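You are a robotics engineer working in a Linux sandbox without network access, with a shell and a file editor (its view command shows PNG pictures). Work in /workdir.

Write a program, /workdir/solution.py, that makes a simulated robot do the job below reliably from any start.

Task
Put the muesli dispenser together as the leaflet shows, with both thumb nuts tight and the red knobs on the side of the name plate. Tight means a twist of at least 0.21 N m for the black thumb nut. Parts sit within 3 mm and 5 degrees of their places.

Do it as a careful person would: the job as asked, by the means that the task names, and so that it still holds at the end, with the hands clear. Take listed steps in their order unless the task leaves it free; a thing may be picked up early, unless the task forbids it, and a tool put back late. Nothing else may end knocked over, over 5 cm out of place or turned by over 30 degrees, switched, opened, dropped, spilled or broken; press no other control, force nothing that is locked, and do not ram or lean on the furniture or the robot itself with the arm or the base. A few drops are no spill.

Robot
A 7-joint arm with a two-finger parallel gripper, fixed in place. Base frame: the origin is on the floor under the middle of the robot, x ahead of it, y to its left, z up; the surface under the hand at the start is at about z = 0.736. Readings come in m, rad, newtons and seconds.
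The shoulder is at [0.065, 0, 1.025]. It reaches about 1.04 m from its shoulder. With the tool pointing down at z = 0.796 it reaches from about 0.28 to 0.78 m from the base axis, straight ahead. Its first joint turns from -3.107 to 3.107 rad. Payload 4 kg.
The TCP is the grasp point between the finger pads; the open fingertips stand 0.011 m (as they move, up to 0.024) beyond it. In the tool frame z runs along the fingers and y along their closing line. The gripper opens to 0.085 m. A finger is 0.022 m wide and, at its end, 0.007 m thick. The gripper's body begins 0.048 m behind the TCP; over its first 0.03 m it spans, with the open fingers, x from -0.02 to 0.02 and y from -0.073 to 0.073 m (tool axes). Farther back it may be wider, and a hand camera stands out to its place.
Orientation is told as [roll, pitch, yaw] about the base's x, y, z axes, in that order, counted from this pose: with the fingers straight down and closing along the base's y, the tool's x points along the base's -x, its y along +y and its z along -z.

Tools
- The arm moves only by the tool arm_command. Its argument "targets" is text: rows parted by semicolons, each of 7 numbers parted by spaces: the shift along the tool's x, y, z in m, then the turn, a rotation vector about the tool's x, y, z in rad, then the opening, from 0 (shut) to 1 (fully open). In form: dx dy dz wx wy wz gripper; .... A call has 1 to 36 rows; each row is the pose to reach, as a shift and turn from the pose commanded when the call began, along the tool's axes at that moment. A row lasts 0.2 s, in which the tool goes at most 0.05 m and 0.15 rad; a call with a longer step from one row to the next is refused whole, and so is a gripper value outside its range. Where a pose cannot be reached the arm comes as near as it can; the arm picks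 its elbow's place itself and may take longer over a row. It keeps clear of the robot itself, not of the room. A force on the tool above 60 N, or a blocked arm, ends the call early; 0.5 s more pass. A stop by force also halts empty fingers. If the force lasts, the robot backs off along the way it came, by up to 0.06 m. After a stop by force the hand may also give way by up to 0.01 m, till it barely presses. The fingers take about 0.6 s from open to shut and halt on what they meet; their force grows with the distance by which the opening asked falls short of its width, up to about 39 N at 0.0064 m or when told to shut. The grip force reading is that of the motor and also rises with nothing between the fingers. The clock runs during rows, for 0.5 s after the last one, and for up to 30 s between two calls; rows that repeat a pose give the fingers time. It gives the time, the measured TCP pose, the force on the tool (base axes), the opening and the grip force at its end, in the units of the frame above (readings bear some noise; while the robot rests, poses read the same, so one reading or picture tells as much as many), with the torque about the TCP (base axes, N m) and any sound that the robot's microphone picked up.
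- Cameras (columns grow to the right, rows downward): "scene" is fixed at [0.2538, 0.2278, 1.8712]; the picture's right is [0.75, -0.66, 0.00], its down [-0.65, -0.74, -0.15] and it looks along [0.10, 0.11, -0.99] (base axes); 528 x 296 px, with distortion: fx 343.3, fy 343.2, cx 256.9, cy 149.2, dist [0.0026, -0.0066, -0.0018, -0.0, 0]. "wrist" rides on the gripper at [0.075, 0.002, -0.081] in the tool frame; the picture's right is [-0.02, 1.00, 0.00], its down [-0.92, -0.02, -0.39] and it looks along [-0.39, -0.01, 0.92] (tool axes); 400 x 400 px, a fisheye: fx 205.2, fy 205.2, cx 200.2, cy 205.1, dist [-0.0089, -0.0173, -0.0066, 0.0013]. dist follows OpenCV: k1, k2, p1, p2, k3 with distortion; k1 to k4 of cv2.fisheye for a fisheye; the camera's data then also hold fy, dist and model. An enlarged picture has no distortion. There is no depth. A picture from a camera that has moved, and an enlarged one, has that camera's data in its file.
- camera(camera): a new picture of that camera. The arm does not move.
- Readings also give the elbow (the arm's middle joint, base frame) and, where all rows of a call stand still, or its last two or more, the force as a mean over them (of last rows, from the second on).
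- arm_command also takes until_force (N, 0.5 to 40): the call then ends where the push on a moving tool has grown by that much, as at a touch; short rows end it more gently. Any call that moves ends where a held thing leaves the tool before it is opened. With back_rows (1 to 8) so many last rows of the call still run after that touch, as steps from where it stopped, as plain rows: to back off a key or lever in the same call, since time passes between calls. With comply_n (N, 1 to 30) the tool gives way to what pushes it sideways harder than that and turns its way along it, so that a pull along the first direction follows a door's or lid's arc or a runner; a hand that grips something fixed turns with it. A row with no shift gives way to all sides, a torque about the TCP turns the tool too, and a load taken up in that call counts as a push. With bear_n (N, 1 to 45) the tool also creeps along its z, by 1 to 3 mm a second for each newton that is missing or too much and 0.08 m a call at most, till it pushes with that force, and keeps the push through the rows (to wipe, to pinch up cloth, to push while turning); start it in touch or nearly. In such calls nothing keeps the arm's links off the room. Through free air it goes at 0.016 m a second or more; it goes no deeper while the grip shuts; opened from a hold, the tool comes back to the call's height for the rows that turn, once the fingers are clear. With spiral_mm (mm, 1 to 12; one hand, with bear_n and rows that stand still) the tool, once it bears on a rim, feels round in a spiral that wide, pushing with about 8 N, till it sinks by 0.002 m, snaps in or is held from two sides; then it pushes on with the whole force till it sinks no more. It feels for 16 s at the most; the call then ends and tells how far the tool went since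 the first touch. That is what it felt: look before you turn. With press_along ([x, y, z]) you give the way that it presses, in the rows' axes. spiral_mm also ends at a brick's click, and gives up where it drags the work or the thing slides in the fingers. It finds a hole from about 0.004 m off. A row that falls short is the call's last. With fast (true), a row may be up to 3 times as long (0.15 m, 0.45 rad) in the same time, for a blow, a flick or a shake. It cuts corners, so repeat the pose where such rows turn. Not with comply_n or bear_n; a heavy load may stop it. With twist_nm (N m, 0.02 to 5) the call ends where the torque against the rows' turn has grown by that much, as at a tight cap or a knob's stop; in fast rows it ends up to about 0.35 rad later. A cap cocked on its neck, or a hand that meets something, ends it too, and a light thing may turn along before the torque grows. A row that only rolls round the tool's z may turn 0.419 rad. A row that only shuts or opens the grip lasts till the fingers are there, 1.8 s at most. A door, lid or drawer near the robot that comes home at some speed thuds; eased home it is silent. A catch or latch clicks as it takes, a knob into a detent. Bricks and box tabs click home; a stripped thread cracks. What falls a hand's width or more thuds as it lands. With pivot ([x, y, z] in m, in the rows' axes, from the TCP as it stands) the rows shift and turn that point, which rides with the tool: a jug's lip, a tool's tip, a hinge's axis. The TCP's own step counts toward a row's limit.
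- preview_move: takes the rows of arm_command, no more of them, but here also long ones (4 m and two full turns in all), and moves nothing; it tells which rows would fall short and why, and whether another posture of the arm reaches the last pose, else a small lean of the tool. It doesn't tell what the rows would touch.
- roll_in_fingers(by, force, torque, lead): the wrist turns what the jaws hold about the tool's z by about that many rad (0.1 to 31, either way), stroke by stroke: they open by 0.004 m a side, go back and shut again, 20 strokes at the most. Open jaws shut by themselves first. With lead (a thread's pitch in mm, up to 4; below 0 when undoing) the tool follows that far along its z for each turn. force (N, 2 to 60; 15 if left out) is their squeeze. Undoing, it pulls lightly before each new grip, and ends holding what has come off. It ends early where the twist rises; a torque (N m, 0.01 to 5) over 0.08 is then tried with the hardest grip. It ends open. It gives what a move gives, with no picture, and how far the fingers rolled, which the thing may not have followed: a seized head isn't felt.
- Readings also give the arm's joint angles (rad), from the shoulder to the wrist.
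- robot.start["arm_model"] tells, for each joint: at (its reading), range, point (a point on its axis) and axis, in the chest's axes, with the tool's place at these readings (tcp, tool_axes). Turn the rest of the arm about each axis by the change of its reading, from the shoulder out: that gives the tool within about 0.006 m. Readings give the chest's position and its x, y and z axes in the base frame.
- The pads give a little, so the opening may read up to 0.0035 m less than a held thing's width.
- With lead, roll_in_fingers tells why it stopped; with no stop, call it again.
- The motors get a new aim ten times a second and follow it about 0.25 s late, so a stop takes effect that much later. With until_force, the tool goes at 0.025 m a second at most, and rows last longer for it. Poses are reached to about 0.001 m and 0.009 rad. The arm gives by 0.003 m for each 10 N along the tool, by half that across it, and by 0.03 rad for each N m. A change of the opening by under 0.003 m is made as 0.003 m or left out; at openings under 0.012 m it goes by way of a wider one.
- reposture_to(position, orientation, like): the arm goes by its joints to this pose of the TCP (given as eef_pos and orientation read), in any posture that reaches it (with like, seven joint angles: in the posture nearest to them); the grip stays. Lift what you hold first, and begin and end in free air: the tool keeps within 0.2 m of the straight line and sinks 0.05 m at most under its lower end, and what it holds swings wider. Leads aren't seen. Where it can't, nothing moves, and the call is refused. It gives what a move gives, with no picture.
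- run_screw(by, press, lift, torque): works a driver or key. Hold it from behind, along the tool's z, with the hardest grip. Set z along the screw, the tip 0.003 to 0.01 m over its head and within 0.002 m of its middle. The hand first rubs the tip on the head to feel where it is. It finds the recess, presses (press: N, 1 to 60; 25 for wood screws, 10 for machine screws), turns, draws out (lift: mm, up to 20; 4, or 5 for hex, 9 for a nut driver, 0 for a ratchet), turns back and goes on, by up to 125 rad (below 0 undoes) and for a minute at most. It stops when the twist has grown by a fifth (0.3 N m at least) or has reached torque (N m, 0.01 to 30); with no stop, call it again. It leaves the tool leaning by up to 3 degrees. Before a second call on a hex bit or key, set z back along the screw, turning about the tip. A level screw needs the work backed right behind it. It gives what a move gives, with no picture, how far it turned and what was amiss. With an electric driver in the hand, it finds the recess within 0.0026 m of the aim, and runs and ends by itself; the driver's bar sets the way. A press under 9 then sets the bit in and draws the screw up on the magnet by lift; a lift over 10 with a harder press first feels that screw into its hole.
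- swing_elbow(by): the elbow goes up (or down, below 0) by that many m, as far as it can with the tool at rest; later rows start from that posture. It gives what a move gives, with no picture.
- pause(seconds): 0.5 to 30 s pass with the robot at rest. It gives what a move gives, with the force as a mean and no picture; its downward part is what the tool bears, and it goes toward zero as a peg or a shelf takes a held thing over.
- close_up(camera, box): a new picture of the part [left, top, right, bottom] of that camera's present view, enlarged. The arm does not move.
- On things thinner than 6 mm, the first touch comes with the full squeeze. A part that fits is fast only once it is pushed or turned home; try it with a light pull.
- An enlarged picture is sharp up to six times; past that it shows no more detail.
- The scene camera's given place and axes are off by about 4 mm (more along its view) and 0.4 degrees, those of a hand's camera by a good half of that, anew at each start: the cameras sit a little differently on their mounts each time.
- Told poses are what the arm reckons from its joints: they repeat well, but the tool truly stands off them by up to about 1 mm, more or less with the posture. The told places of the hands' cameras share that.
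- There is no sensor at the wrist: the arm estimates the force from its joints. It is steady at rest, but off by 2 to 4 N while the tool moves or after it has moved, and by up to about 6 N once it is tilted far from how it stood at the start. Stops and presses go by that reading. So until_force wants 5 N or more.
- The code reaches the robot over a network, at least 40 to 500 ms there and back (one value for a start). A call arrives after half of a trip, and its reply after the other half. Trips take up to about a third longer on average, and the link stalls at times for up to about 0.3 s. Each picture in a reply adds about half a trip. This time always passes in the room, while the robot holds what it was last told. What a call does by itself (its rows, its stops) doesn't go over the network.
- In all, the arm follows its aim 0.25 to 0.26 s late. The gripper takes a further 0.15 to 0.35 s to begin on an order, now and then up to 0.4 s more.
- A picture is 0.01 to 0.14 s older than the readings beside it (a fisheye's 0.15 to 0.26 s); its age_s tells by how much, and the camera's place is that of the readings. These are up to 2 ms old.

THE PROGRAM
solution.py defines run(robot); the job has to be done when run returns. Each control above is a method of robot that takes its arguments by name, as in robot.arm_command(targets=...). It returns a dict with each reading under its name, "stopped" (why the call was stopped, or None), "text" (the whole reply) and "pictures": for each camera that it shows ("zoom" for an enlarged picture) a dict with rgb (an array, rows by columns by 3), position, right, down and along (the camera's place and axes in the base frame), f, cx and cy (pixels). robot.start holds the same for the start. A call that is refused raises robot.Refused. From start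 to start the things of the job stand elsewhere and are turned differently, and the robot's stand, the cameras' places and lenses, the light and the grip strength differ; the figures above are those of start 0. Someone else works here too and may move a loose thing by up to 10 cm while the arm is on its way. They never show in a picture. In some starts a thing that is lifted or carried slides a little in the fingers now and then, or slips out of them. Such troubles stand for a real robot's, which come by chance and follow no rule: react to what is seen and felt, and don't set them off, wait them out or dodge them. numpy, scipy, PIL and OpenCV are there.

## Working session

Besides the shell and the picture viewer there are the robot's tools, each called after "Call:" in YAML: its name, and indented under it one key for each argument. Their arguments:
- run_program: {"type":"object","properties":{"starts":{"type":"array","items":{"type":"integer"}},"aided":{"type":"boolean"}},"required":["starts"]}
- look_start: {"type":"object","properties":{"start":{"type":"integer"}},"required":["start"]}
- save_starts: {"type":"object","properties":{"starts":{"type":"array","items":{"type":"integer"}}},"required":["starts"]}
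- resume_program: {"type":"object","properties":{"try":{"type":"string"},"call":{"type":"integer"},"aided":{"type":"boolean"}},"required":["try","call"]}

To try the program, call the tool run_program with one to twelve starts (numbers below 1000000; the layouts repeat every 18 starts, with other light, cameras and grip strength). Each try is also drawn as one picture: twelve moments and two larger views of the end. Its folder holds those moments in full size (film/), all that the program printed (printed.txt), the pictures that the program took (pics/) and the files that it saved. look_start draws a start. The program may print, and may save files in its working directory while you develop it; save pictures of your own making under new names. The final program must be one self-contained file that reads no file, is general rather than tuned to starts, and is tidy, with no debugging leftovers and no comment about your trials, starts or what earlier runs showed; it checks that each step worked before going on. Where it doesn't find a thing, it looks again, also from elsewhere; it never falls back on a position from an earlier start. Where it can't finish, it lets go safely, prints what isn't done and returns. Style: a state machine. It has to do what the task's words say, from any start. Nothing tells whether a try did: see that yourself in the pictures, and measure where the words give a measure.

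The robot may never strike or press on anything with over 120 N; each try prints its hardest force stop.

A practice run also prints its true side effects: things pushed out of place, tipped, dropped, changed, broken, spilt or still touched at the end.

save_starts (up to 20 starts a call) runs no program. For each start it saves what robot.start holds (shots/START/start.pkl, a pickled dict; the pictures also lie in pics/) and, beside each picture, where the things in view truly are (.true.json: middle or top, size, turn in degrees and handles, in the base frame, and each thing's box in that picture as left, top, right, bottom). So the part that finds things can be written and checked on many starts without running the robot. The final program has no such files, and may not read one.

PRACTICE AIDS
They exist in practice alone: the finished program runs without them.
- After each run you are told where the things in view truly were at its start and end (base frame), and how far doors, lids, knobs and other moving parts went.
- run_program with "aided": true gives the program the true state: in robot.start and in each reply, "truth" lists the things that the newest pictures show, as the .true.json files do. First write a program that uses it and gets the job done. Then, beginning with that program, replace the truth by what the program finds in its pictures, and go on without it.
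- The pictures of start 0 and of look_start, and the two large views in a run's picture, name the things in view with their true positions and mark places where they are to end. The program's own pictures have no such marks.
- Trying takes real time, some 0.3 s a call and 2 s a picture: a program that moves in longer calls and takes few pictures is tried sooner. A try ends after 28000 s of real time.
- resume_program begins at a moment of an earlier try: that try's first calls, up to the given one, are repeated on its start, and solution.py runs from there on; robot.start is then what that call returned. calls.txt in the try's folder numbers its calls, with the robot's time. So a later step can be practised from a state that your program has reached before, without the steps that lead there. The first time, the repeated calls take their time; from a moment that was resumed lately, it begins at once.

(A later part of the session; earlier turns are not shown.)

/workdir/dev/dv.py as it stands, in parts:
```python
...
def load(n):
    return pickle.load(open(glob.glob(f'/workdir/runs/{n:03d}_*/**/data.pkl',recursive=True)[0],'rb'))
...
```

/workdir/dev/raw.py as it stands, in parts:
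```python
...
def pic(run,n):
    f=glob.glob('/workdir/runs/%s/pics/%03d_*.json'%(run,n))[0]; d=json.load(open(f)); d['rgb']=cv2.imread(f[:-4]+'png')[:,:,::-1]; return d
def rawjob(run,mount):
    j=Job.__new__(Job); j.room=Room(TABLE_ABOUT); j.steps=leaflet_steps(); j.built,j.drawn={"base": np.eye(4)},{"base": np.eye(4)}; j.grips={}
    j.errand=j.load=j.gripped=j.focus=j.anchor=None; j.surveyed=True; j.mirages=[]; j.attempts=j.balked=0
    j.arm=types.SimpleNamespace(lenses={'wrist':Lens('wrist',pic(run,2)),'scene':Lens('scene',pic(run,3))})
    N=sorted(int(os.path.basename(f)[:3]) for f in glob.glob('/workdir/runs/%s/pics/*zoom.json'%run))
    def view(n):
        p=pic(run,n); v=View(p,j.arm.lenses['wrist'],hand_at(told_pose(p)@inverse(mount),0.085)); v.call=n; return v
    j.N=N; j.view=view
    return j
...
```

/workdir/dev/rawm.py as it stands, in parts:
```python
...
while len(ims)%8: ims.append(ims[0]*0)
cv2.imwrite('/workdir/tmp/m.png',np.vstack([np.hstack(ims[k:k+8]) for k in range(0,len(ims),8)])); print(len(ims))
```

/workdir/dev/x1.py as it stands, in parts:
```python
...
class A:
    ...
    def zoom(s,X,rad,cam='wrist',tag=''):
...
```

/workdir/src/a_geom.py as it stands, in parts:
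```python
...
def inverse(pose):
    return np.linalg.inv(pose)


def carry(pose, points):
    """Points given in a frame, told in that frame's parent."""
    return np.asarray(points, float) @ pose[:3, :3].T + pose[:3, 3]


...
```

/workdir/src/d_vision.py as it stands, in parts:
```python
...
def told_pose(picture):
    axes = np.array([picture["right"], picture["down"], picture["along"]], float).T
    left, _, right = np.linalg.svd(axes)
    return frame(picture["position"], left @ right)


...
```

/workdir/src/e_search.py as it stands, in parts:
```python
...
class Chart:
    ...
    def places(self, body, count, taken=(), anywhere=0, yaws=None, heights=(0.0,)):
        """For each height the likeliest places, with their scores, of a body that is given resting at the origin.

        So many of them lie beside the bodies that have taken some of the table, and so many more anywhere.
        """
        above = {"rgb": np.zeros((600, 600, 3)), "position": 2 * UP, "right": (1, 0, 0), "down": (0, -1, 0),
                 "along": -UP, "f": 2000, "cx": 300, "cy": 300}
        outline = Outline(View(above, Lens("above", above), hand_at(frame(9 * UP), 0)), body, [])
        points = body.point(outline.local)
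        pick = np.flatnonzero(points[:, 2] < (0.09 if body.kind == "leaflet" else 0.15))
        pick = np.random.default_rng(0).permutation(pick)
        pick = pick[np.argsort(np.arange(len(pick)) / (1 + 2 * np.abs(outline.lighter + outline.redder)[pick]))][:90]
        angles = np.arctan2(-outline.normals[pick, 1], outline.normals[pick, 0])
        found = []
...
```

Call:
run_program:
  starts: [297,298,299,300,302,303,304,305,306,307,308,319]

```text
start 297: the program ran to its end; ended at 1489 s after 627 calls; force stops 0; side effects: none; picture: runs/034_start297/film.png
truly, at the start (base frame, m): muesli dispenser base middle [0.551, 0.161, 0.814], turned -74.0 degrees; crumb pan middle [0.311, 0.406, 0.75], turned -79.0 degrees; wire grate middle [0.5, -0.266, 0.756], turned 150.0 degrees; dispenser deck middle [0.375, 0.012, 0.746], turned 109.0 degrees; portion chute middle [0.692, 0.16, 0.785], turned 39.0 degrees; paddle wheel middle [0.478, 0.545, 0.759], turned -80.0 degrees; muesli hopper middle [0.62, 0.495, 0.808], turned 138.0 degrees; muesli hopper lid middle [0.484, 0.38, 0.758], turned -74.0 degrees; portion chute middle [0.681, -0.082, 0.785], turned -76.0 degrees; paddle wheel middle [0.67, -0.331, 0.759], turned -176.0 degrees; muesli hopper middle [0.79, -0.195, 0.808], turned 138.0 degrees; muesli hopper lid middle [0.561, -0.073, 0.758], turned -71.0 degrees; black thumb nut middle [0.327, 0.634, 0.749], turned -59.0 degrees
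truly, at the end (base frame, m): muesli dispenser base middle [0.551, 0.161, 0.814], turned -74.0 degrees; crumb pan middle [0.55, 0.16, 0.763], turned -74.0 degrees; wire grate middle [0.551, 0.161, 0.774], turned 106.0 degrees; dispenser deck middle [0.551, 0.161, 0.874], turned 106.0 degrees; portion chute middle [0.567, 0.106, 0.896], turned 106.0 degrees; paddle wheel middle [0.522, 0.212, 0.904], turned -74.0 degrees; muesli hopper middle [0.534, 0.216, 0.996], turned 155.0 degrees; muesli hopper lid middle [0.567, 0.106, 1.073], turned -126.0 degrees; portion chute middle [0.535, 0.216, 0.896], turned -74.0 degrees; paddle wheel middle [0.554, 0.102, 0.905], turned -74.0 degrees; muesli hopper middle [0.567, 0.106, 0.996], turned 167.0 degrees; muesli hopper lid middle [0.535, 0.216, 1.073], turned -39.0 degrees; black thumb nut middle [0.514, 0.289, 0.887], turned -80.0 degrees; black thumb nut middle [0.588, 0.033, 0.887], turned 65.0 degrees
approach: the chute is not where it was
The dispenser is put together.

start 298: the program ran to its end; ended at 1675 s after 628 calls; force stops 0; side effects: none; picture: runs/034_start298/film.png
truly, at the start (base frame, m): muesli dispenser base middle [0.593, 0.107, 0.82], turned -78.0 degrees; crumb pan middle [0.388, 0.394, 0.757], turned -91.0 degrees; wire grate middle [0.474, -0.24, 0.764], turned 98.0 degrees; dispenser deck middle [0.446, 0.04, 0.753], turned -95.0 degrees; portion chute middle [0.725, 0.164, 0.792], turned -79.0 degrees; paddle wheel middle [0.396, 0.606, 0.766], turned 135.0 degrees; muesli hopper middle [0.618, 0.558, 0.814], turned 93.0 degrees; muesli hopper lid middle [0.62, 0.414, 0.766], turned -122.0 degrees; portion chute middle [0.743, -0.101, 0.792], turned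 70.0 degrees; paddle wheel middle [0.647, -0.259, 0.766], turned 122.0 degrees; muesli hopper middle [0.802, -0.259, 0.814], turned 26.0 degrees; muesli hopper lid middle [0.629, -0.118, 0.766], turned -97.0 degrees; black thumb nut middle [0.275, 0.523, 0.756], turned -77.0 degrees; black thumb nut middle [0.694, -0.192, 0.756], turned -136.0 degrees
truly, at the end (base frame, m): muesli dispenser base middle [0.593, 0.107, 0.82], turned -78.0 degrees; crumb pan middle [0.592, 0.107, 0.771], turned 102.0 degrees; wire grate middle [0.592, 0.108, 0.781], turned 102.0 degrees; dispenser deck middle [0.593, 0.106, 0.878], turned -79.0 degrees; portion chute middle [0.582, 0.161, 0.9], turned -79.0 degrees; paddle wheel middle [0.591, 0.05, 0.908], turned -79.0 degrees; muesli hopper middle [0.582, 0.16, 0.998], turned 94.0 degrees; muesli hopper lid middle [0.603, 0.051, 1.073], turned -164.0 degrees; portion chute middle [0.604, 0.051, 0.9], turned 101.0 degrees; paddle wheel middle [0.57, 0.158, 0.908], turned -79.0 degrees; muesli hopper middle [0.604, 0.051, 0.998], turned 66.0 degrees; muesli hopper lid middle [0.581, 0.16, 1.073], turned -55.0 degrees; black thumb nut middle [0.567, 0.234, 0.891], turned 110.0 degrees; black thumb nut middle [0.619, -0.021, 0.891], turned 83.0 degrees
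grasp: the fingers missed
The dispenser is put together.

start 299: the simulator could not run this start; take another

start 300: the program ran to its end; ended at 1489 s after 658 calls; force stops 0; side effects: none; picture: runs/034_start300/film.png
truly, at the start (base frame, m): muesli dispenser base middle [0.457, 0.333, 0.809], turned -47.0 degrees; crumb pan middle [0.126, 0.493, 0.746], turned -69.0 degrees; wire grate middle [0.472, 0.014, 0.753], turned -53.0 degrees; dispenser deck middle [0.297, 0.257, 0.742], turned -41.0 degrees; portion chute middle [0.283, 0.533, 0.781], turned 26.0 degrees; paddle wheel middle [0.286, 0.618, 0.755], turned 135.0 degrees; muesli hopper middle [0.388, 0.643, 0.803], turned 38.0 degrees; muesli hopper lid middle [0.138, 0.705, 0.755], turned 41.0 degrees; portion chute middle [0.724, 0.207, 0.781], turned -13.0 degrees; paddle wheel middle [0.657, -0.016, 0.755], turned 134.0 degrees; muesli hopper middle [0.79, 0.093, 0.803], turned -153.0 degrees; muesli hopper lid middle [0.607, 0.134, 0.755], turned 0.0 degrees; black thumb nut middle [0.434, 0.729, 0.745], turned 9.0 degrees; black thumb nut middle [0.676, -0.157, 0.745], turned 89.0 degrees
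truly, at the end (base frame, m): muesli dispenser base middle [0.459, 0.332, 0.809], turned -47.0 degrees; crumb pan middle [0.458, 0.332, 0.759], turned 133.0 degrees; wire grate middle [0.458, 0.332, 0.77], turned 133.0 degrees; dispenser deck middle [0.458, 0.332, 0.868], turned -47.0 degrees; portion chute middle [0.42, 0.372, 0.89], turned -47.0 degrees; paddle wheel middle [0.487, 0.281, 0.898], turned -47.0 degrees; muesli hopper middle [0.42, 0.372, 0.989], turned 111.0 degrees; muesli hopper lid middle [0.497, 0.29, 1.065], turned -19.0 degrees; portion chute middle [0.497, 0.291, 0.89], turned -47.0 degrees; paddle wheel middle [0.41, 0.364, 0.898], turned -47.0 degrees; muesli hopper middle [0.497, 0.291, 0.989], turned -123.0 degrees; muesli hopper lid middle [0.42, 0.373, 1.065], turned 30.0 degrees; black thumb nut middle [0.548, 0.235, 0.881], turned 96.0 degrees; black thumb nut middle [0.369, 0.428, 0.881], turned -75.0 degrees
grasp: the fingers missed
The dispenser is put together.

start 302: the program ran to its end; ended at 1434 s after 642 calls; force stops 0; side effects: none; picture: runs/034_start302/film.png
truly, at the start (base frame, m): muesli dispenser base middle [0.487, 0.348, 0.806], turned -47.0 degrees; crumb pan middle [0.138, 0.412, 0.745], turned 132.0 degrees; wire grate middle [0.529, -0.007, 0.751], turned -48.0 degrees; dispenser deck middle [0.349, 0.213, 0.741], turned -52.0 degrees; portion chute middle [0.177, 0.647, 0.778], turned 111.0 degrees; paddle wheel middle [0.214, 0.56, 0.753], turned -62.0 degrees; muesli hopper middle [0.398, 0.737, 0.8], turned -102.0 degrees; muesli hopper lid middle [0.296, 0.475, 0.753], turned -38.0 degrees; portion chute middle [0.72, 0.277, 0.778], turned -81.0 degrees; paddle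 wheel middle [0.747, 0.02, 0.753], turned 105.0 degrees; muesli hopper middle [0.852, 0.214, 0.8], turned 58.0 degrees; muesli hopper lid middle [0.641, 0.187, 0.753], turned -157.0 degrees; black thumb nut middle [0.529, 0.534, 0.744], turned 156.0 degrees; black thumb nut middle [0.624, 0.029, 0.744], turned 164.0 degrees
truly, at the end (base frame, m): muesli dispenser base middle [0.487, 0.348, 0.806], turned -47.0 degrees; crumb pan middle [0.488, 0.348, 0.758], turned -47.0 degrees; wire grate middle [0.486, 0.348, 0.768], turned 133.0 degrees; dispenser deck middle [0.487, 0.348, 0.863], turned -47.0 degrees; portion chute middle [0.45, 0.388, 0.883], turned 133.0 degrees; paddle wheel middle [0.44, 0.38, 0.892], turned -47.0 degrees; muesli hopper middle [0.45, 0.388, 0.979], turned -102.0 degrees; muesli hopper lid middle [0.45, 0.388, 1.052], turned -59.0 degrees; portion chute middle [0.524, 0.308, 0.883], turned -48.0 degrees; paddle wheel middle [0.514, 0.3, 0.892], turned -48.0 degrees; muesli hopper middle [0.524, 0.308, 0.979], turned 84.0 degrees; muesli hopper lid middle [0.525, 0.308, 1.052], turned -126.0 degrees; black thumb nut middle [0.573, 0.255, 0.875], turned -34.0 degrees; black thumb nut middle [0.401, 0.44, 0.875], turned 45.0 degrees
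approach: the chute is not where it was
The dispenser is put together.

start 303: the program ran to its end; ended at 1402 s after 595 calls; force stops 0; side effects: none; picture: runs/034_start303/film.png
truly, at the start (base frame, m): muesli dispenser base middle [0.38, 0.429, 0.807], turned -36.0 degrees; crumb pan middle [0.007, 0.512, 0.747], turned -44.0 degrees; wire grate middle [0.591, 0.033, 0.754], turned 131.0 degrees; dispenser deck middle [0.255, 0.287, 0.743], turned 137.0 degrees; portion chute middle [0.363, 0.636, 0.781], turned 85.0 degrees; paddle wheel middle [-0.111, 0.678, 0.756], turned -4.0 degrees; muesli hopper middle [0.127, 0.805, 0.802], turned 122.0 degrees; muesli hopper lid middle [0.178, 0.626, 0.755], turned -144.0 degrees; portion chute middle [0.468, 0.505, 0.781], turned -39.0 degrees; paddle wheel middle [0.739, 0.136, 0.756], turned -127.0 degrees; muesli hopper middle [0.726, 0.354, 0.802], turned -23.0 degrees; muesli hopper lid middle [0.498, 0.201, 0.755], turned -65.0 degrees; black thumb nut middle [0.092, 0.645, 0.746], turned 125.0 degrees; black thumb nut middle [0.408, 0.147, 0.746], turned 48.0 degrees
truly, at the end (base frame, m): muesli dispenser base middle [0.38, 0.429, 0.807], turned -36.0 degrees; crumb pan middle [0.381, 0.429, 0.76], turned 144.0 degrees; wire grate middle [0.379, 0.429, 0.77], turned 144.0 degrees; dispenser deck middle [0.38, 0.429, 0.864], turned 143.0 degrees; portion chute middle [0.423, 0.397, 0.884], turned 143.0 degrees; paddle wheel middle [0.329, 0.451, 0.893], turned -37.0 degrees; muesli hopper middle [0.424, 0.398, 0.979], turned 103.0 degrees; muesli hopper lid middle [0.424, 0.399, 1.051], turned -177.0 degrees; portion chute middle [0.337, 0.461, 0.884], turned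 -37.0 degrees; paddle wheel middle [0.415, 0.387, 0.893], turned -37.0 degrees; muesli hopper middle [0.336, 0.461, 0.979], turned -18.0 degrees; muesli hopper lid middle [0.337, 0.461, 1.051], turned -38.0 degrees; black thumb nut middle [0.279, 0.503, 0.876], turned -74.0 degrees; black thumb nut middle [0.481, 0.355, 0.876], turned -74.0 degrees
The dispenser is put together.

start 304: the program ran to its end; ended at 1437 s after 655 calls; force stops 0; side effects: none; picture: runs/034_start304/film.png
truly, at the start (base frame, m): muesli dispenser base middle [0.375, 0.383, 0.801], turned -43.0 degrees; crumb pan middle [0.067, 0.449, 0.741], turned 155.0 degrees; wire grate middle [0.569, 0.036, 0.747], turned -40.0 degrees; dispenser deck middle [0.28, 0.273, 0.737], turned -39.0 degrees; portion chute middle [-0.055, 0.564, 0.774], turned 28.0 degrees; paddle wheel middle [0.315, 0.666, 0.75], turned 87.0 degrees; muesli hopper middle [0.196, 0.737, 0.795], turned 19.0 degrees; muesli hopper lid middle [0.235, 0.546, 0.749], turned -28.0 degrees; portion chute middle [0.5, 0.502, 0.774], turned -137.0 degrees; paddle wheel middle [0.845, 0.191, 0.75], turned 49.0 degrees; muesli hopper middle [0.721, 0.088, 0.795], turned -144.0 degrees; muesli hopper lid middle [0.557, 0.197, 0.749], turned -57.0 degrees; black thumb nut middle [0.138, 0.627, 0.74], turned 52.0 degrees; black thumb nut middle [0.434, 0.108, 0.74], turned -85.0 degrees
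truly, at the end (base frame, m): muesli dispenser base middle [0.374, 0.382, 0.801], turned -43.0 degrees; crumb pan middle [0.374, 0.382, 0.754], turned 137.0 degrees; wire grate middle [0.373, 0.382, 0.764], turned -43.0 degrees; dispenser deck middle [0.374, 0.382, 0.857], turned -43.0 degrees; portion chute middle [0.335, 0.419, 0.877], turned -42.0 degrees; paddle wheel middle [0.326, 0.409, 0.886], turned -42.0 degrees; muesli hopper middle [0.414, 0.346, 0.972], turned 7.0 degrees; muesli hopper lid middle [0.335, 0.419, 1.044], turned -40.0 degrees; portion chute middle [0.413, 0.346, 0.877], turned 137.0 degrees; paddle wheel middle [0.405, 0.337, 0.886], turned -43.0 degrees; muesli hopper middle [0.334, 0.419, 0.972], turned -112.0 degrees; muesli hopper lid middle [0.413, 0.346, 1.044], turned -24.0 degrees; black thumb nut middle [0.282, 0.467, 0.869], turned 116.0 degrees; black thumb nut middle [0.466, 0.298, 0.869], turned 44.0 degrees
The dispenser is put together.

start 305: the program ran to its end; ended at 1520 s after 888 calls; force stops 0; side effects: none; picture: runs/034_start305/film.png
truly, at the start (base frame, m): muesli dispenser base middle [0.496, 0.062, 0.818], turned -79.0 degrees; crumb pan middle [0.271, 0.315, 0.756], turned -79.0 degrees; wire grate middle [0.394, -0.295, 0.763], turned 99.0 degrees; dispenser deck middle [0.355, -0.009, 0.752], turned -92.0 degrees; portion chute middle [0.605, 0.225, 0.791], turned -11.0 degrees; paddle wheel middle [0.387, 0.477, 0.765], turned 66.0 degrees; muesli hopper middle [0.574, 0.474, 0.812], turned -90.0 degrees; muesli hopper lid middle [0.406, 0.317, 0.765], turned -85.0 degrees; portion chute middle [0.668, -0.095, 0.791], turned 76.0 degrees; paddle wheel middle [0.574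, -0.318, 0.765], turned 35.0 degrees; muesli hopper middle [0.68, -0.195, 0.812], turned 24.0 degrees; muesli hopper lid middle [0.526, -0.162, 0.765], turned 178.0 degrees; black thumb nut middle [0.305, 0.499, 0.755], turned 73.0 degrees; black thumb nut middle [0.617, -0.389, 0.755], turned -119.0 degrees
truly, at the end (base frame, m): muesli dispenser base middle [0.496, 0.062, 0.818], turned -79.0 degrees; crumb pan middle [0.496, 0.062, 0.77], turned 101.0 degrees; wire grate middle [0.498, 0.062, 0.78], turned 101.0 degrees; dispenser deck middle [0.496, 0.062, 0.876], turned -79.0 degrees; portion chute middle [0.486, 0.116, 0.897], turned -79.0 degrees; paddle wheel middle [0.473, 0.114, 0.906], turned -79.0 degrees; muesli hopper middle [0.507, 0.007, 0.995], turned -78.0 degrees; muesli hopper lid middle [0.486, 0.116, 1.069], turned -117.0 degrees; portion chute middle [0.507, 0.008, 0.897], turned -79.0 degrees; paddle wheel middle [0.494, 0.005, 0.906], turned -79.0 degrees; muesli hopper middle [0.486, 0.116, 0.995], turned 66.0 degrees; muesli hopper lid middle [0.507, 0.007, 1.069], turned -154.0 degrees; black thumb nut middle [0.521, -0.064, 0.889], turned -34.0 degrees; black thumb nut middle [0.471, 0.188, 0.889], turned -155.0 degrees
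approach: the wheel is not where it was
The dispenser is put together.

start 306: the program ran to its end; ended at 1812 s after 847 calls; force stops 0; side effects: none; picture: runs/034_start306/film.png
truly, at the start (base frame, m): muesli dispenser base middle [0.434, 0.416, 0.81], turned -33.0 degrees; crumb pan middle [0.097, 0.465, 0.745], turned -49.0 degrees; wire grate middle [0.521, 0.098, 0.752], turned -58.0 degrees; dispenser deck middle [0.334, 0.282, 0.741], turned 160.0 degrees; portion chute middle [0.324, 0.624, 0.781], turned -127.0 degrees; paddle wheel middle [0.055, 0.697, 0.754], turned -166.0 degrees; muesli hopper middle [0.216, 0.684, 0.804], turned -48.0 degrees; muesli hopper lid middle [0.201, 0.55, 0.754], turned -2.0 degrees; portion chute middle [0.683, 0.059, 0.781], turned -175.0 degrees; paddle wheel middle [0.56, 0.211, 0.754], turned -144.0 degrees; muesli hopper middle [0.8, 0.356, 0.804], turned 71.0 degrees; muesli hopper lid middle [0.727, 0.189, 0.754], turned 24.0 degrees; black thumb nut middle [0.154, 0.764, 0.744], turned 10.0 degrees; black thumb nut middle [0.446, 0.047, 0.744], turned -69.0 degrees; muesli dispenser leaflet middle [0.627, 0.625, 0.871], turned -43.0 degrees
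truly, at the end (base frame, m): muesli dispenser base middle [0.434, 0.416, 0.81], turned -33.0 degrees; crumb pan middle [0.434, 0.417, 0.759], turned 147.0 degrees; wire grate middle [0.434, 0.416, 0.77], turned -33.0 degrees; dispenser deck middle [0.434, 0.416, 0.87], turned 147.0 degrees; portion chute middle [0.408, 0.187, 0.781], turned 120.0 degrees; paddle wheel middle [0.055, 0.697, 0.754], turned -166.0 degrees; muesli hopper middle [0.216, 0.684, 0.804], turned -48.0 degrees; muesli hopper lid middle [0.201, 0.55, 0.754], turned -2.0 degrees; portion chute middle [0.683, 0.059, 0.781], turned -175.0 degrees; paddle wheel middle [0.56, 0.211, 0.754], turned -144.0 degrees; muesli hopper middle [0.8, 0.356, 0.804], turned 71.0 degrees; muesli hopper lid middle [0.727, 0.189, 0.754], turned 24.0 degrees; black thumb nut middle [0.21, 0.737, 0.744], turned 10.0 degrees; black thumb nut middle [0.321, 0.49, 0.883], turned 167.0 degrees
grasp: the fingers missed
find_parts: not in sight: nut
find_parts: not in sight: nut
find_parts: not in sight: nut
find_parts: not in sight: nut
approach: the nut is not where it was
find_parts: not in sight: nut
find_parts: not in sight: nut
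approach: the nut is not where it was
find_parts: not in sight: nut
plan: there is no way to take the right nut
plan: there is no way to take the right nut
find_parts: not in sight: nut
find_parts: not in sight: nut
plan: there is no way to take the right nut
plan: there is no way to take the right nut
find_parts: not in sight: nut
find_parts: not in sight: nut
plan: there is no way to take the right nut
grasp: the fingers missed
Not done: right nut, left chute, right chute, left wheel, right wheel, left hopper, right hopper, left lid, right lid

start 307: the program ran to its end; ended at 1671 s after 998 calls; force stops 0; side effects: none; picture: runs/034_start307/film.png
truly, at the start (base frame, m): muesli dispenser base middle [0.602, 0.315, 0.819], turned 31.0 degrees; crumb pan middle [0.231, 0.412, 0.756], turned -56.0 degrees; wire grate middle [0.694, -0.062, 0.762], turned -51.0 degrees; dispenser deck middle [0.411, 0.195, 0.752], turned -49.0 degrees; portion chute middle [0.421, 0.425, 0.791], turned -147.0 degrees; paddle wheel middle [0.076, 0.602, 0.765], turned -68.0 degrees; muesli hopper middle [0.472, 0.543, 0.813], turned -89.0 degrees; muesli hopper lid middle [0.322, 0.548, 0.764], turned -147.0 degrees; portion chute middle [0.806, 0.276, 0.791], turned -70.0 degrees; paddle wheel middle [0.772, 0.078, 0.765], turned -52.0 degrees; muesli hopper middle [0.877, 0.143, 0.813], turned 96.0 degrees; muesli hopper lid middle [0.674, 0.177, 0.764], turned -36.0 degrees; black thumb nut middle [0.185, 0.645, 0.755], turned 96.0 degrees; black thumb nut middle [0.577, 0.061, 0.755], turned 110.0 degrees
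truly, at the end (base frame, m): muesli dispenser base middle [0.602, 0.315, 0.819], turned 31.0 degrees; crumb pan middle [0.602, 0.315, 0.769], turned -149.0 degrees; wire grate middle [0.602, 0.315, 0.78], turned 31.0 degrees; dispenser deck middle [0.602, 0.315, 0.879], turned 31.0 degrees; portion chute middle [0.553, 0.286, 0.901], turned 30.0 degrees; paddle wheel middle [0.658, 0.333, 0.909], turned 31.0 degrees; muesli hopper middle [0.554, 0.286, 1.001], turned -89.0 degrees; muesli hopper lid middle [0.652, 0.345, 1.077], turned -145.0 degrees; portion chute middle [0.652, 0.344, 0.901], turned -149.0 degrees; paddle wheel middle [0.561, 0.274, 0.909], turned 30.0 degrees; muesli hopper middle [0.651, 0.345, 1.001], turned 78.0 degrees; muesli hopper lid middle [0.553, 0.286, 1.077], turned -23.0 degrees; black thumb nut middle [0.716, 0.383, 0.892], turned 55.0 degrees; black thumb nut middle [0.488, 0.247, 0.892], turned 95.0 degrees
grasp: the fingers missed
The dispenser is put together.

start 308: the program ran to its end; ended at 1276 s after 628 calls; force stops 0; side effects: none; picture: runs/034_start308/film.png
truly, at the start (base frame, m): muesli dispenser base middle [0.57, 0.037, 0.813], turned -103.0 degrees; crumb pan middle [0.45, 0.321, 0.751], turned -105.0 degrees; wire grate middle [0.371, -0.254, 0.758], turned -86.0 degrees; dispenser deck middle [0.418, 0.037, 0.747], turned -95.0 degrees; portion chute middle [0.716, 0.033, 0.785], turned 5.0 degrees; paddle wheel middle [0.574, 0.387, 0.76], turned 5.0 degrees; muesli hopper middle [0.716, 0.23, 0.808], turned 161.0 degrees; muesli hopper lid middle [0.589, 0.253, 0.76], turned -108.0 degrees; portion chute middle [0.709, -0.137, 0.785], turned -140.0 degrees; paddle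 wheel middle [0.597, -0.507, 0.76], turned 113.0 degrees; muesli hopper middle [0.641, -0.252, 0.808], turned -115.0 degrees; muesli hopper lid middle [0.484, -0.258, 0.76], turned 11.0 degrees; black thumb nut middle [0.713, 0.399, 0.75], turned 121.0 degrees; black thumb nut middle [0.529, -0.377, 0.75], turned 56.0 degrees
truly, at the end (base frame, m): muesli dispenser base middle [0.569, 0.037, 0.813], turned -103.0 degrees; crumb pan middle [0.569, 0.037, 0.764], turned -103.0 degrees; wire grate middle [0.569, 0.038, 0.775], turned -103.0 degrees; dispenser deck middle [0.569, 0.038, 0.872], turned -103.0 degrees; portion chute middle [0.557, -0.016, 0.893], turned 77.0 degrees; paddle wheel middle [0.568, 0.096, 0.902], turned -103.0 degrees; muesli hopper middle [0.557, -0.017, 0.991], turned 165.0 degrees; muesli hopper lid middle [0.556, -0.017, 1.066], turned -149.0 degrees; portion chute middle [0.582, 0.092, 0.893], turned -103.0 degrees; paddle wheel middle [0.544, -0.013, 0.902], turned -103.0 degrees; muesli hopper middle [0.583, 0.092, 0.991], turned -82.0 degrees; muesli hopper lid middle [0.582, 0.092, 1.066], turned 42.0 degrees; black thumb nut middle [0.54, -0.089, 0.884], turned 9.0 degrees; black thumb nut middle [0.598, 0.164, 0.884], turned 6.0 degrees
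The dispenser is put together.

start 319: the program ran to its end; ended at 1319 s after 641 calls; force stops 0; side effects: none; picture: runs/034_start319/film.png
truly, at the start (base frame, m): muesli dispenser base middle [0.453, -0.241, 0.817], turned -112.0 degrees; crumb pan middle [0.392, 0.118, 0.752], turned -113.0 degrees; wire grate middle [0.218, -0.482, 0.759], turned -108.0 degrees; dispenser deck middle [0.294, -0.186, 0.748], turned -110.0 degrees; portion chute middle [0.645, -0.165, 0.788], turned 43.0 degrees; paddle wheel middle [0.579, 0.187, 0.761], turned 51.0 degrees; muesli hopper middle [0.698, 0.171, 0.811], turned -22.0 degrees; muesli hopper lid middle [0.537, 0.02, 0.761], turned -115.0 degrees; portion chute middle [0.616, -0.258, 0.788], turned -140.0 degrees; paddle wheel middle [0.407, -0.65, 0.761], turned 179.0 degrees; muesli hopper middle [0.529, -0.607, 0.811], turned -137.0 degrees; muesli hopper lid middle [0.375, -0.456, 0.761], turned -123.0 degrees; black thumb nut middle [0.501, 0.261, 0.751], turned -103.0 degrees; black thumb nut middle [0.317, -0.7, 0.751], turned -129.0 degrees; muesli dispenser leaflet middle [0.769, -0.32, 0.884], turned -105.0 degrees
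truly, at the end (base frame, m): muesli dispenser base middle [0.453, -0.241, 0.817], turned -112.0 degrees; crumb pan middle [0.453, -0.241, 0.766], turned 68.0 degrees; wire grate middle [0.453, -0.241, 0.777], turned -112.0 degrees; dispenser deck middle [0.452, -0.241, 0.877], turned -112.0 degrees; portion chute middle [0.43, -0.294, 0.899], turned 68.0 degrees; paddle wheel middle [0.418, -0.289, 0.908], turned -113.0 degrees; muesli hopper middle [0.474, -0.187, 1.0], turned -28.0 degrees; muesli hopper lid middle [0.475, -0.188, 1.078], turned -141.0 degrees; portion chute middle [0.474, -0.187, 0.899], turned -112.0 degrees; paddle wheel middle [0.462, -0.182, 0.908], turned -112.0 degrees; muesli hopper middle [0.431, -0.294, 1.0], turned 139.0 degrees; muesli hopper lid middle [0.431, -0.294, 1.078], turned -101.0 degrees; black thumb nut middle [0.504, -0.117, 0.89], turned 21.0 degrees; black thumb nut middle [0.402, -0.365, 0.89], turned 49.0 degrees
The dispenser is put together.
```

View /workdir/runs/034_start306/film.png

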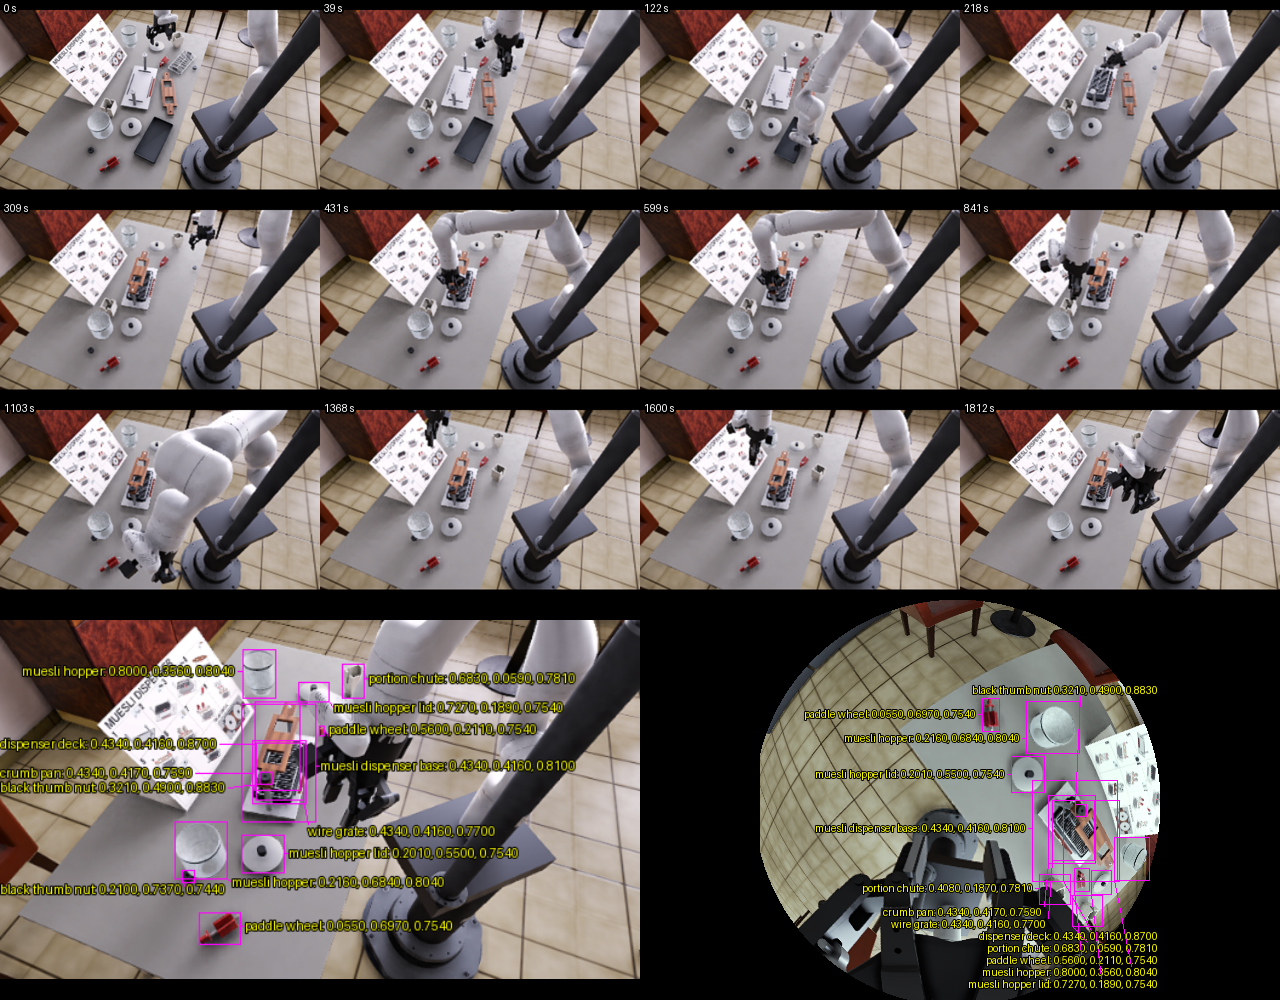

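```bash
cd /workdir && cat src/e_search.py && cat > dev/n306.py <<'EOF'
from raw import *
run='034_start306'; P=np.array([0.21,0.737,0.746])
N=sorted(int(os.path.basename(f).split('_')[0]) for f in glob.glob('/workdir/runs/%s/pics/*zoom.json'%run))
ims=[]
for n in N:
    d=json.load(open('/workdir/runs/%s/pics/%03d_zoom.json'%(run,n))); l=carry(inverse(told_pose(d)),P)
    if l[2]<0.05: continue
    u=d['f']*l[:2]/l[2]+(d['cx'],d['cy'])
    if (u>10).all() and (u<390).all():
        p=pic(run,n); h=d['f']*0.09/l[2]; k=100/h
        im=cv2.warpAffine(np.ascontiguousarray(p['rgb'][:,:,::-1]),np.array([[k,0,100-k*u[0]],[0,k,100-k*u[1]]]),(200,200),flags=cv2.INTER_CUBIC)
        cv2.putText(im,'%d %s'%(n,(np.array(d['position'])*100).round().astype(int)),(2,12),0,0.42,(0,255,255),1); ims.append(im)
print(len(ims)); ims=ims[:32]
while len(ims)%8: ims.append(ims[0]*0)
cv2.imwrite('/workdir/tmp/m.png',np.vstack([np.hstack(ims[k:k+8]) for k in range(0,len(ims),8)]))
EOF
cd dev && python3 n306.py
```

```text
# -------------------------------------------------------------------- search

CELL, LAYER, BINS, CHART_BYTES = 2.5 * MM, 6 * MM, 16, 70e6


def edge_channels(image):
    """Edge strength by direction: toward lighter, toward redder, and of either sign."""
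    light = image.mean(2) + 25
    redness = (image[..., 0] - image[..., 1:].mean(2)) / light
    off = wrap(np.arange(256) * 2 * math.pi / 256 - np.arange(BINS)[:, None] * 2 * math.pi / BINS)
    lobes = np.clip(1.5 - np.abs(off) / (18 * DEG), 0, 1).astype(np.float32)
    either = lobes.reshape(2, BINS // 2, -1).max(0)
    for field, half, directions in ((np.log(light), 0.25, lobes), (redness, 0.1, lobes), (np.log(light), 0.06, either)):
        size, angle = cv2.cartToPolar(*[cv2.Sobel(field, cv2.CV_32F, dx, 1 - dx, scale=0.25) for dx in (1, 0)])
        size, angle = np.maximum(size - 0.03, 0), (angle * 128 / math.pi).astype(int) % 256
        for lobe in directions:
            channel = (lobe[angle] * (255 * size / (size + half))).astype(np.uint8)
            yield cv2.GaussianBlur(cv2.dilate(channel, np.ones((3, 3))), (0, 0), 1.0)


class Sheet:
    """The edges in a view, redrawn as if the camera looked straight down."""

    def __init__(self, view, table):
        self.eye = view.pose[:3, 3]
        self.step = CELL / 2 / (self.eye[2] - table)
        corners = view.rays(np.array([(0, 0), (1, 0), (0, 1), (1, 1)]) * view.limits)
        corners = np.clip(corners[:, :2] / np.maximum(-corners[:, 2:], 0.1), -1, 1)
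        self.low = corners.min(0)
        across = np.stack(np.meshgrid(*[np.arange(a, b + self.step, self.step)
                                        for a, b in zip(self.low, corners.max(0))]), -1)
        pixels = view.project(self.eye + np.dstack([across, -np.ones(across.shape[:2])]))[0]
        sparse = pixels[::4, ::4]
        free = view.first_hits(sparse.reshape(-1, 2), [view.hand])[1].reshape(sparse.shape[:2]) != HAND
        free = cv2.resize(cv2.erode(free.astype(np.uint8), np.ones((5, 5))), pixels.shape[1::-1])
        weight = (free * view.shows(pixels) * np.exp(-(across ** 2).sum(2) / 0.12)).astype(np.float32)
        shrink = functools.partial(cv2.resize, dsize=None, fx=0.7, fy=0.7)
        self.weight, self.channels = shrink(weight), np.array(list(map(shrink, edge_channels(view.colours(pixels)))))
        self.low, self.step = self.low + 0.2 * self.step, self.step / 0.7


class Chart:
    """Edges over a part of the table, gathered from several views for any height."""

    def __init__(self, sheets, table, middle, radius):
        self.sheets, self.table, self.layers = sheets, table, {}
        self.axes = [np.arange(value - radius, value + radius, CELL) for value in middle[:2]]
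        self.cells = len(self.axes[1]), len(self.axes[0])

    def layer(self, number, channel):
        """One channel at one height. They are made eight at a time, and the oldest are dropped."""
        key = number, channel // 8
        if key not in self.layers:
            if len(self.layers) * 8 * math.prod(self.cells) > CHART_BYTES:
                del self.layers[next(iter(self.layers))]
            total, weights = np.zeros((8, *self.cells), np.float32), np.full(self.cells, 1e-9, np.float32)
            for sheet in self.sheets:
                drop = max(sheet.eye[2] - self.table - number * LAYER, 0.01)
                x, y = [np.rint(((axis - eye) / drop - low) / sheet.step).astype(int)
                        for axis, eye, low in zip(self.axes, sheet.eye, sheet.low)]
                rows = slice(*np.searchsorted(y, (0, sheet.weight.shape[0])))
                columns = slice(*np.searchsorted(x, (0, sheet.weight.shape[1])))
                weight = sheet.weight[y[rows]][:, x[columns]]
                total[:, rows, columns] += sheet.channels[8 * key[1]:][:8, y[rows]][:, :, x[columns]] * weight
                weights[rows, columns] += weight
            self.layers[key] = (total / weights).astype(np.uint8)
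        self.layers[key] = self.layers.pop(key)
        return self.layers[key][channel % 8]

    def scores(self, points, bins, lighter, redder):
        """For each cell, how well edge points agree with the chart when set off from that cell."""
        signed = (bins + BINS // 2 * (lighter + redder < 0)) % BINS
        channels = np.where(lighter != 0, signed, np.where(redder != 0, BINS + signed, 2 * BINS + bins % (BINS // 2)))
        total, (height, width) = np.zeros(self.cells, np.uint16), self.cells
        for (x, y, z), channel in zip(np.rint(points / (CELL, CELL, LAYER)).astype(int), channels):
            if abs(x) < width and abs(y) < height:
                total[max(-y, 0):height - y, max(-x, 0):width - x] += \
                    self.layer(z, channel)[max(y, 0):height + y, max(x, 0):width + x]
        return total / np.float32(255 * len(points))

    def places(self, body, count, taken=(), anywhere=0, yaws=None, heights=(0.0,)):
        """For each height the likeliest places, with their scores, of a body that is given resting at the origin.

        So many of them lie beside the bodies that have taken some of the table, and so many more anywhere.
        """
        above = {"rgb": np.zeros((600, 600, 3)), "position": 2 * UP, "right": (1, 0, 0), "down": (0, -1, 0),
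                 "along": -UP, "f": 2000, "cx": 300, "cy": 300}
        outline = Outline(View(above, Lens("above", above), hand_at(frame(9 * UP), 0)), body, [])
        points = body.point(outline.local)
        pick = np.flatnonzero(points[:, 2] < (0.09 if body.kind == "leaflet" else 0.15))
        pick = np.random.default_rng(0).permutation(pick)
        pick = pick[np.argsort(np.arange(len(pick)) / (1 + 2 * np.abs(outline.lighter + outline.redder)[pick]))][:90]
        angles = np.arctan2(-outline.normals[pick, 1], outline.normals[pick, 0])
        found = []
        for height in heights:
            best, best_yaw = np.zeros(self.cells, np.float32), np.zeros(self.cells, np.float32)
            for yaw in yaws_for(body) if yaws is None else yaws:
                bins = np.rint((angles + yaw) * BINS / (2 * math.pi)).astype(int)
                scores = self.scores(carry(upright(UP * height, yaw), points[pick]), bins,
                                     outline.lighter[pick], outline.redder[pick])
                best_yaw[scores > best] = yaw
                best = np.maximum(best, scores)
            for number in range(anywhere + count):
                for other in taken if number == anywhere else ():
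                    cells = (other.corners()[:, :2] - (self.axes[0][0], self.axes[1][0])) / CELL
                    cv2.fillConvexPoly(best, cv2.convexHull(cells.astype(np.int32)), 0)
                row, column = np.unravel_index(best.argmax(), best.shape)
                pose = upright((self.axes[0][column], self.axes[1][row], self.table + height), best_yaw[row, column])
                found.append((float(best[row, column]), body.at(pose @ body.pose)))
                cv2.circle(best, (int(column), int(row)), 4 + 3 * max(number - anywhere - 1, 0), 0, -1)
        return found


ON_TABLE = (5 * MM, 5 * MM, 0.3 * MM, 0, 0, 0.1, 0)
LOOSE = (5 * MM, 5 * MM, 6 * MM, 0.12, 0.12, 0.12, 0)
SEATED = (1 * MM, 1 * MM, 0.3 * MM, 0.2 * DEG, 0.2 * DEG, 1 * DEG, 0)
SEEN, SURE = 0.5, 0.72


def resting(body, turn_by=(0, 0, 0)):
    """The body after that turn (degrees), lying over the origin."""
    body = body.at(frame(rotation=turn(np.array(turn_by) * DEG)))
    return body.at(shifted(body.pose, (*-body.centre[:2], -body.bottom)))


def rest_poses(body):
    return [resting(body, turn_by) for turn_by in ((0, 0, 0), *KINDS[body.kind].rests)]


def lookalikes(body):
    about = body.seat(body.shape.centre)
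    changes = [frame(np.array(change[3:] or (0, 0, 0)) * MM, turn(np.array(change[:3]) * DEG))
               for change in KINDS[body.kind].lookalikes]
    return [body] + [body.at(about @ change @ inverse(about) @ body.pose) for change in changes]


def tilted_poses(body):
    """The body in all the tilts in which it may lean on something."""
    kind, step = KINDS[body.kind], np.clip(1.2 / body.reach, 9, 22.5)
    span = 360 / kind.copies if kind.axis[2] else 360
    return [resting(body, (tilt * math.cos(side), tilt * math.sin(side), 0))
            for tilt in np.arange(step, kind.most_tilt, step)
            for side in np.linspace(0, span * DEG, math.ceil(span * math.sin(tilt * DEG) / step), endpoint=False)]


def nearest_views(views, body, count):
    skin = body.skin()[::5]
    views = [view for view in views if view.shows(view.project(skin)[0]).mean() > 0.25]
    return sorted(views, key=lambda view: norm((view.pose[:3, 3] - body.centre)[:2]))[:count]


def yaws_for(body):
    """Turns about the vertical that are worth telling apart."""
    kind = KINDS[body.kind]
    copies = kind.copies if abs(body.pose[2, :3] @ kind.axis) > 0.99 else 1
    if copies > 4:
        return [0.0]
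    return np.arange(0, 2 * math.pi / copies, 2 * CELL / np.linalg.norm(body.corners()[:, :2], axis=1).max())


def plainness(body, views, others):
    """The share of a body's faces that the views show as even and in the colour of their paint."""
    agree = [False] * 10
    for outline in outlines_of(body, views, others, 1 * MM):
        view = outline.view
        edges, depth = view.project(body.point(outline.local))
        step = max(view.focal / np.median(depth) * MM, 1)
        corners = view.project(body.corners())[0]
        pixels = np.stack(np.meshgrid(*np.linspace(corners.min(0), corners.max(0), 24).T), -1).reshape(-1, 2)
        own, paint = view.first_hits(pixels, [body])
        inside = view.shows(pixels) & (own < view.first_hits(pixels, others + [view.hand])[0])
        inside &= np.linalg.norm(pixels[:, None] - edges, axis=2).min(1) > 2.5 * step
        colours = view.colours(pixels[:, None] + circle(1.5 * step, 4))
        light = colours.mean(2) + 25
        red, green, blue = ((colours.mean(1) + 10) / (view.lens.ground + 10)).T
        painted = ((red > 1.4 * blue) == (paint == RED)) & ((paint != DARK) | (green < 0.75))
        agree.extend((painted & (np.ptp(light, axis=1) < 0.2 * light.mean(1)))[inside])
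    return np.mean(agree)


def propped(body, others, table):
    """Whether a body lies on one of the others, or leans on one with its foot on the table."""
    if body.bottom < table + 0.02:
        return clearance(body, others) < 8 * MM
    return any(clearance(body.at(raised(body.pose, -drop * MM)), others) < 1 * MM for drop in (4, 8, 12))


def best_fits(places, views, others, freedom=ON_TABLE, most=7):
    """The likeliest free places of a body tried against the views: the fits that hold, with their merits."""
    table = min([other.bottom for other in others], default=0)
    places = (place for place in sorted(places, key=lambda place: -place[0])
              if place[0] > 0.2 and clearance(place[1], others) > -6 * MM
              and (freedom != LOOSE or propped(place[1], others, table)))
    fits = []
    for score, body in itertools.islice(places, most):
        chosen = nearest_views(views, body, 4 if body.reach < 0.16 else 6)
        finest = 2 * MM * max(body.shape.blur, 1)
        widest = 8 * MM if freedom == LOOSE else max(5 * MM, 2 * finest)
        fit = Fit(body, chosen, others, frame(body.centre), freedom, widest, finest)
        sunk = freedom == LOOSE and fit.body.bottom < table - 5 * MM
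        if fit.share > SEEN and not sunk and plainness(fit.body, chosen, others) >= KINDS[body.kind].plain:
            fit.share -= 0.2 * (len(chosen) == 1)
            fits.append((score + fit.share, fit))
    return fits


def best_body(places, views, others, freedom):
    fits = best_fits(places, views, others, freedom, len(places))
    return max(fits, key=lambda pair: pair[0])[1].body if fits else None


def share_seen(body, views, others):
    """How much of a body's outline the views show about where it is thought to be."""
    return Fit(body, views, others, body.pose, SEATED, 2.5 * MM, 1.5 * MM).share
62
```

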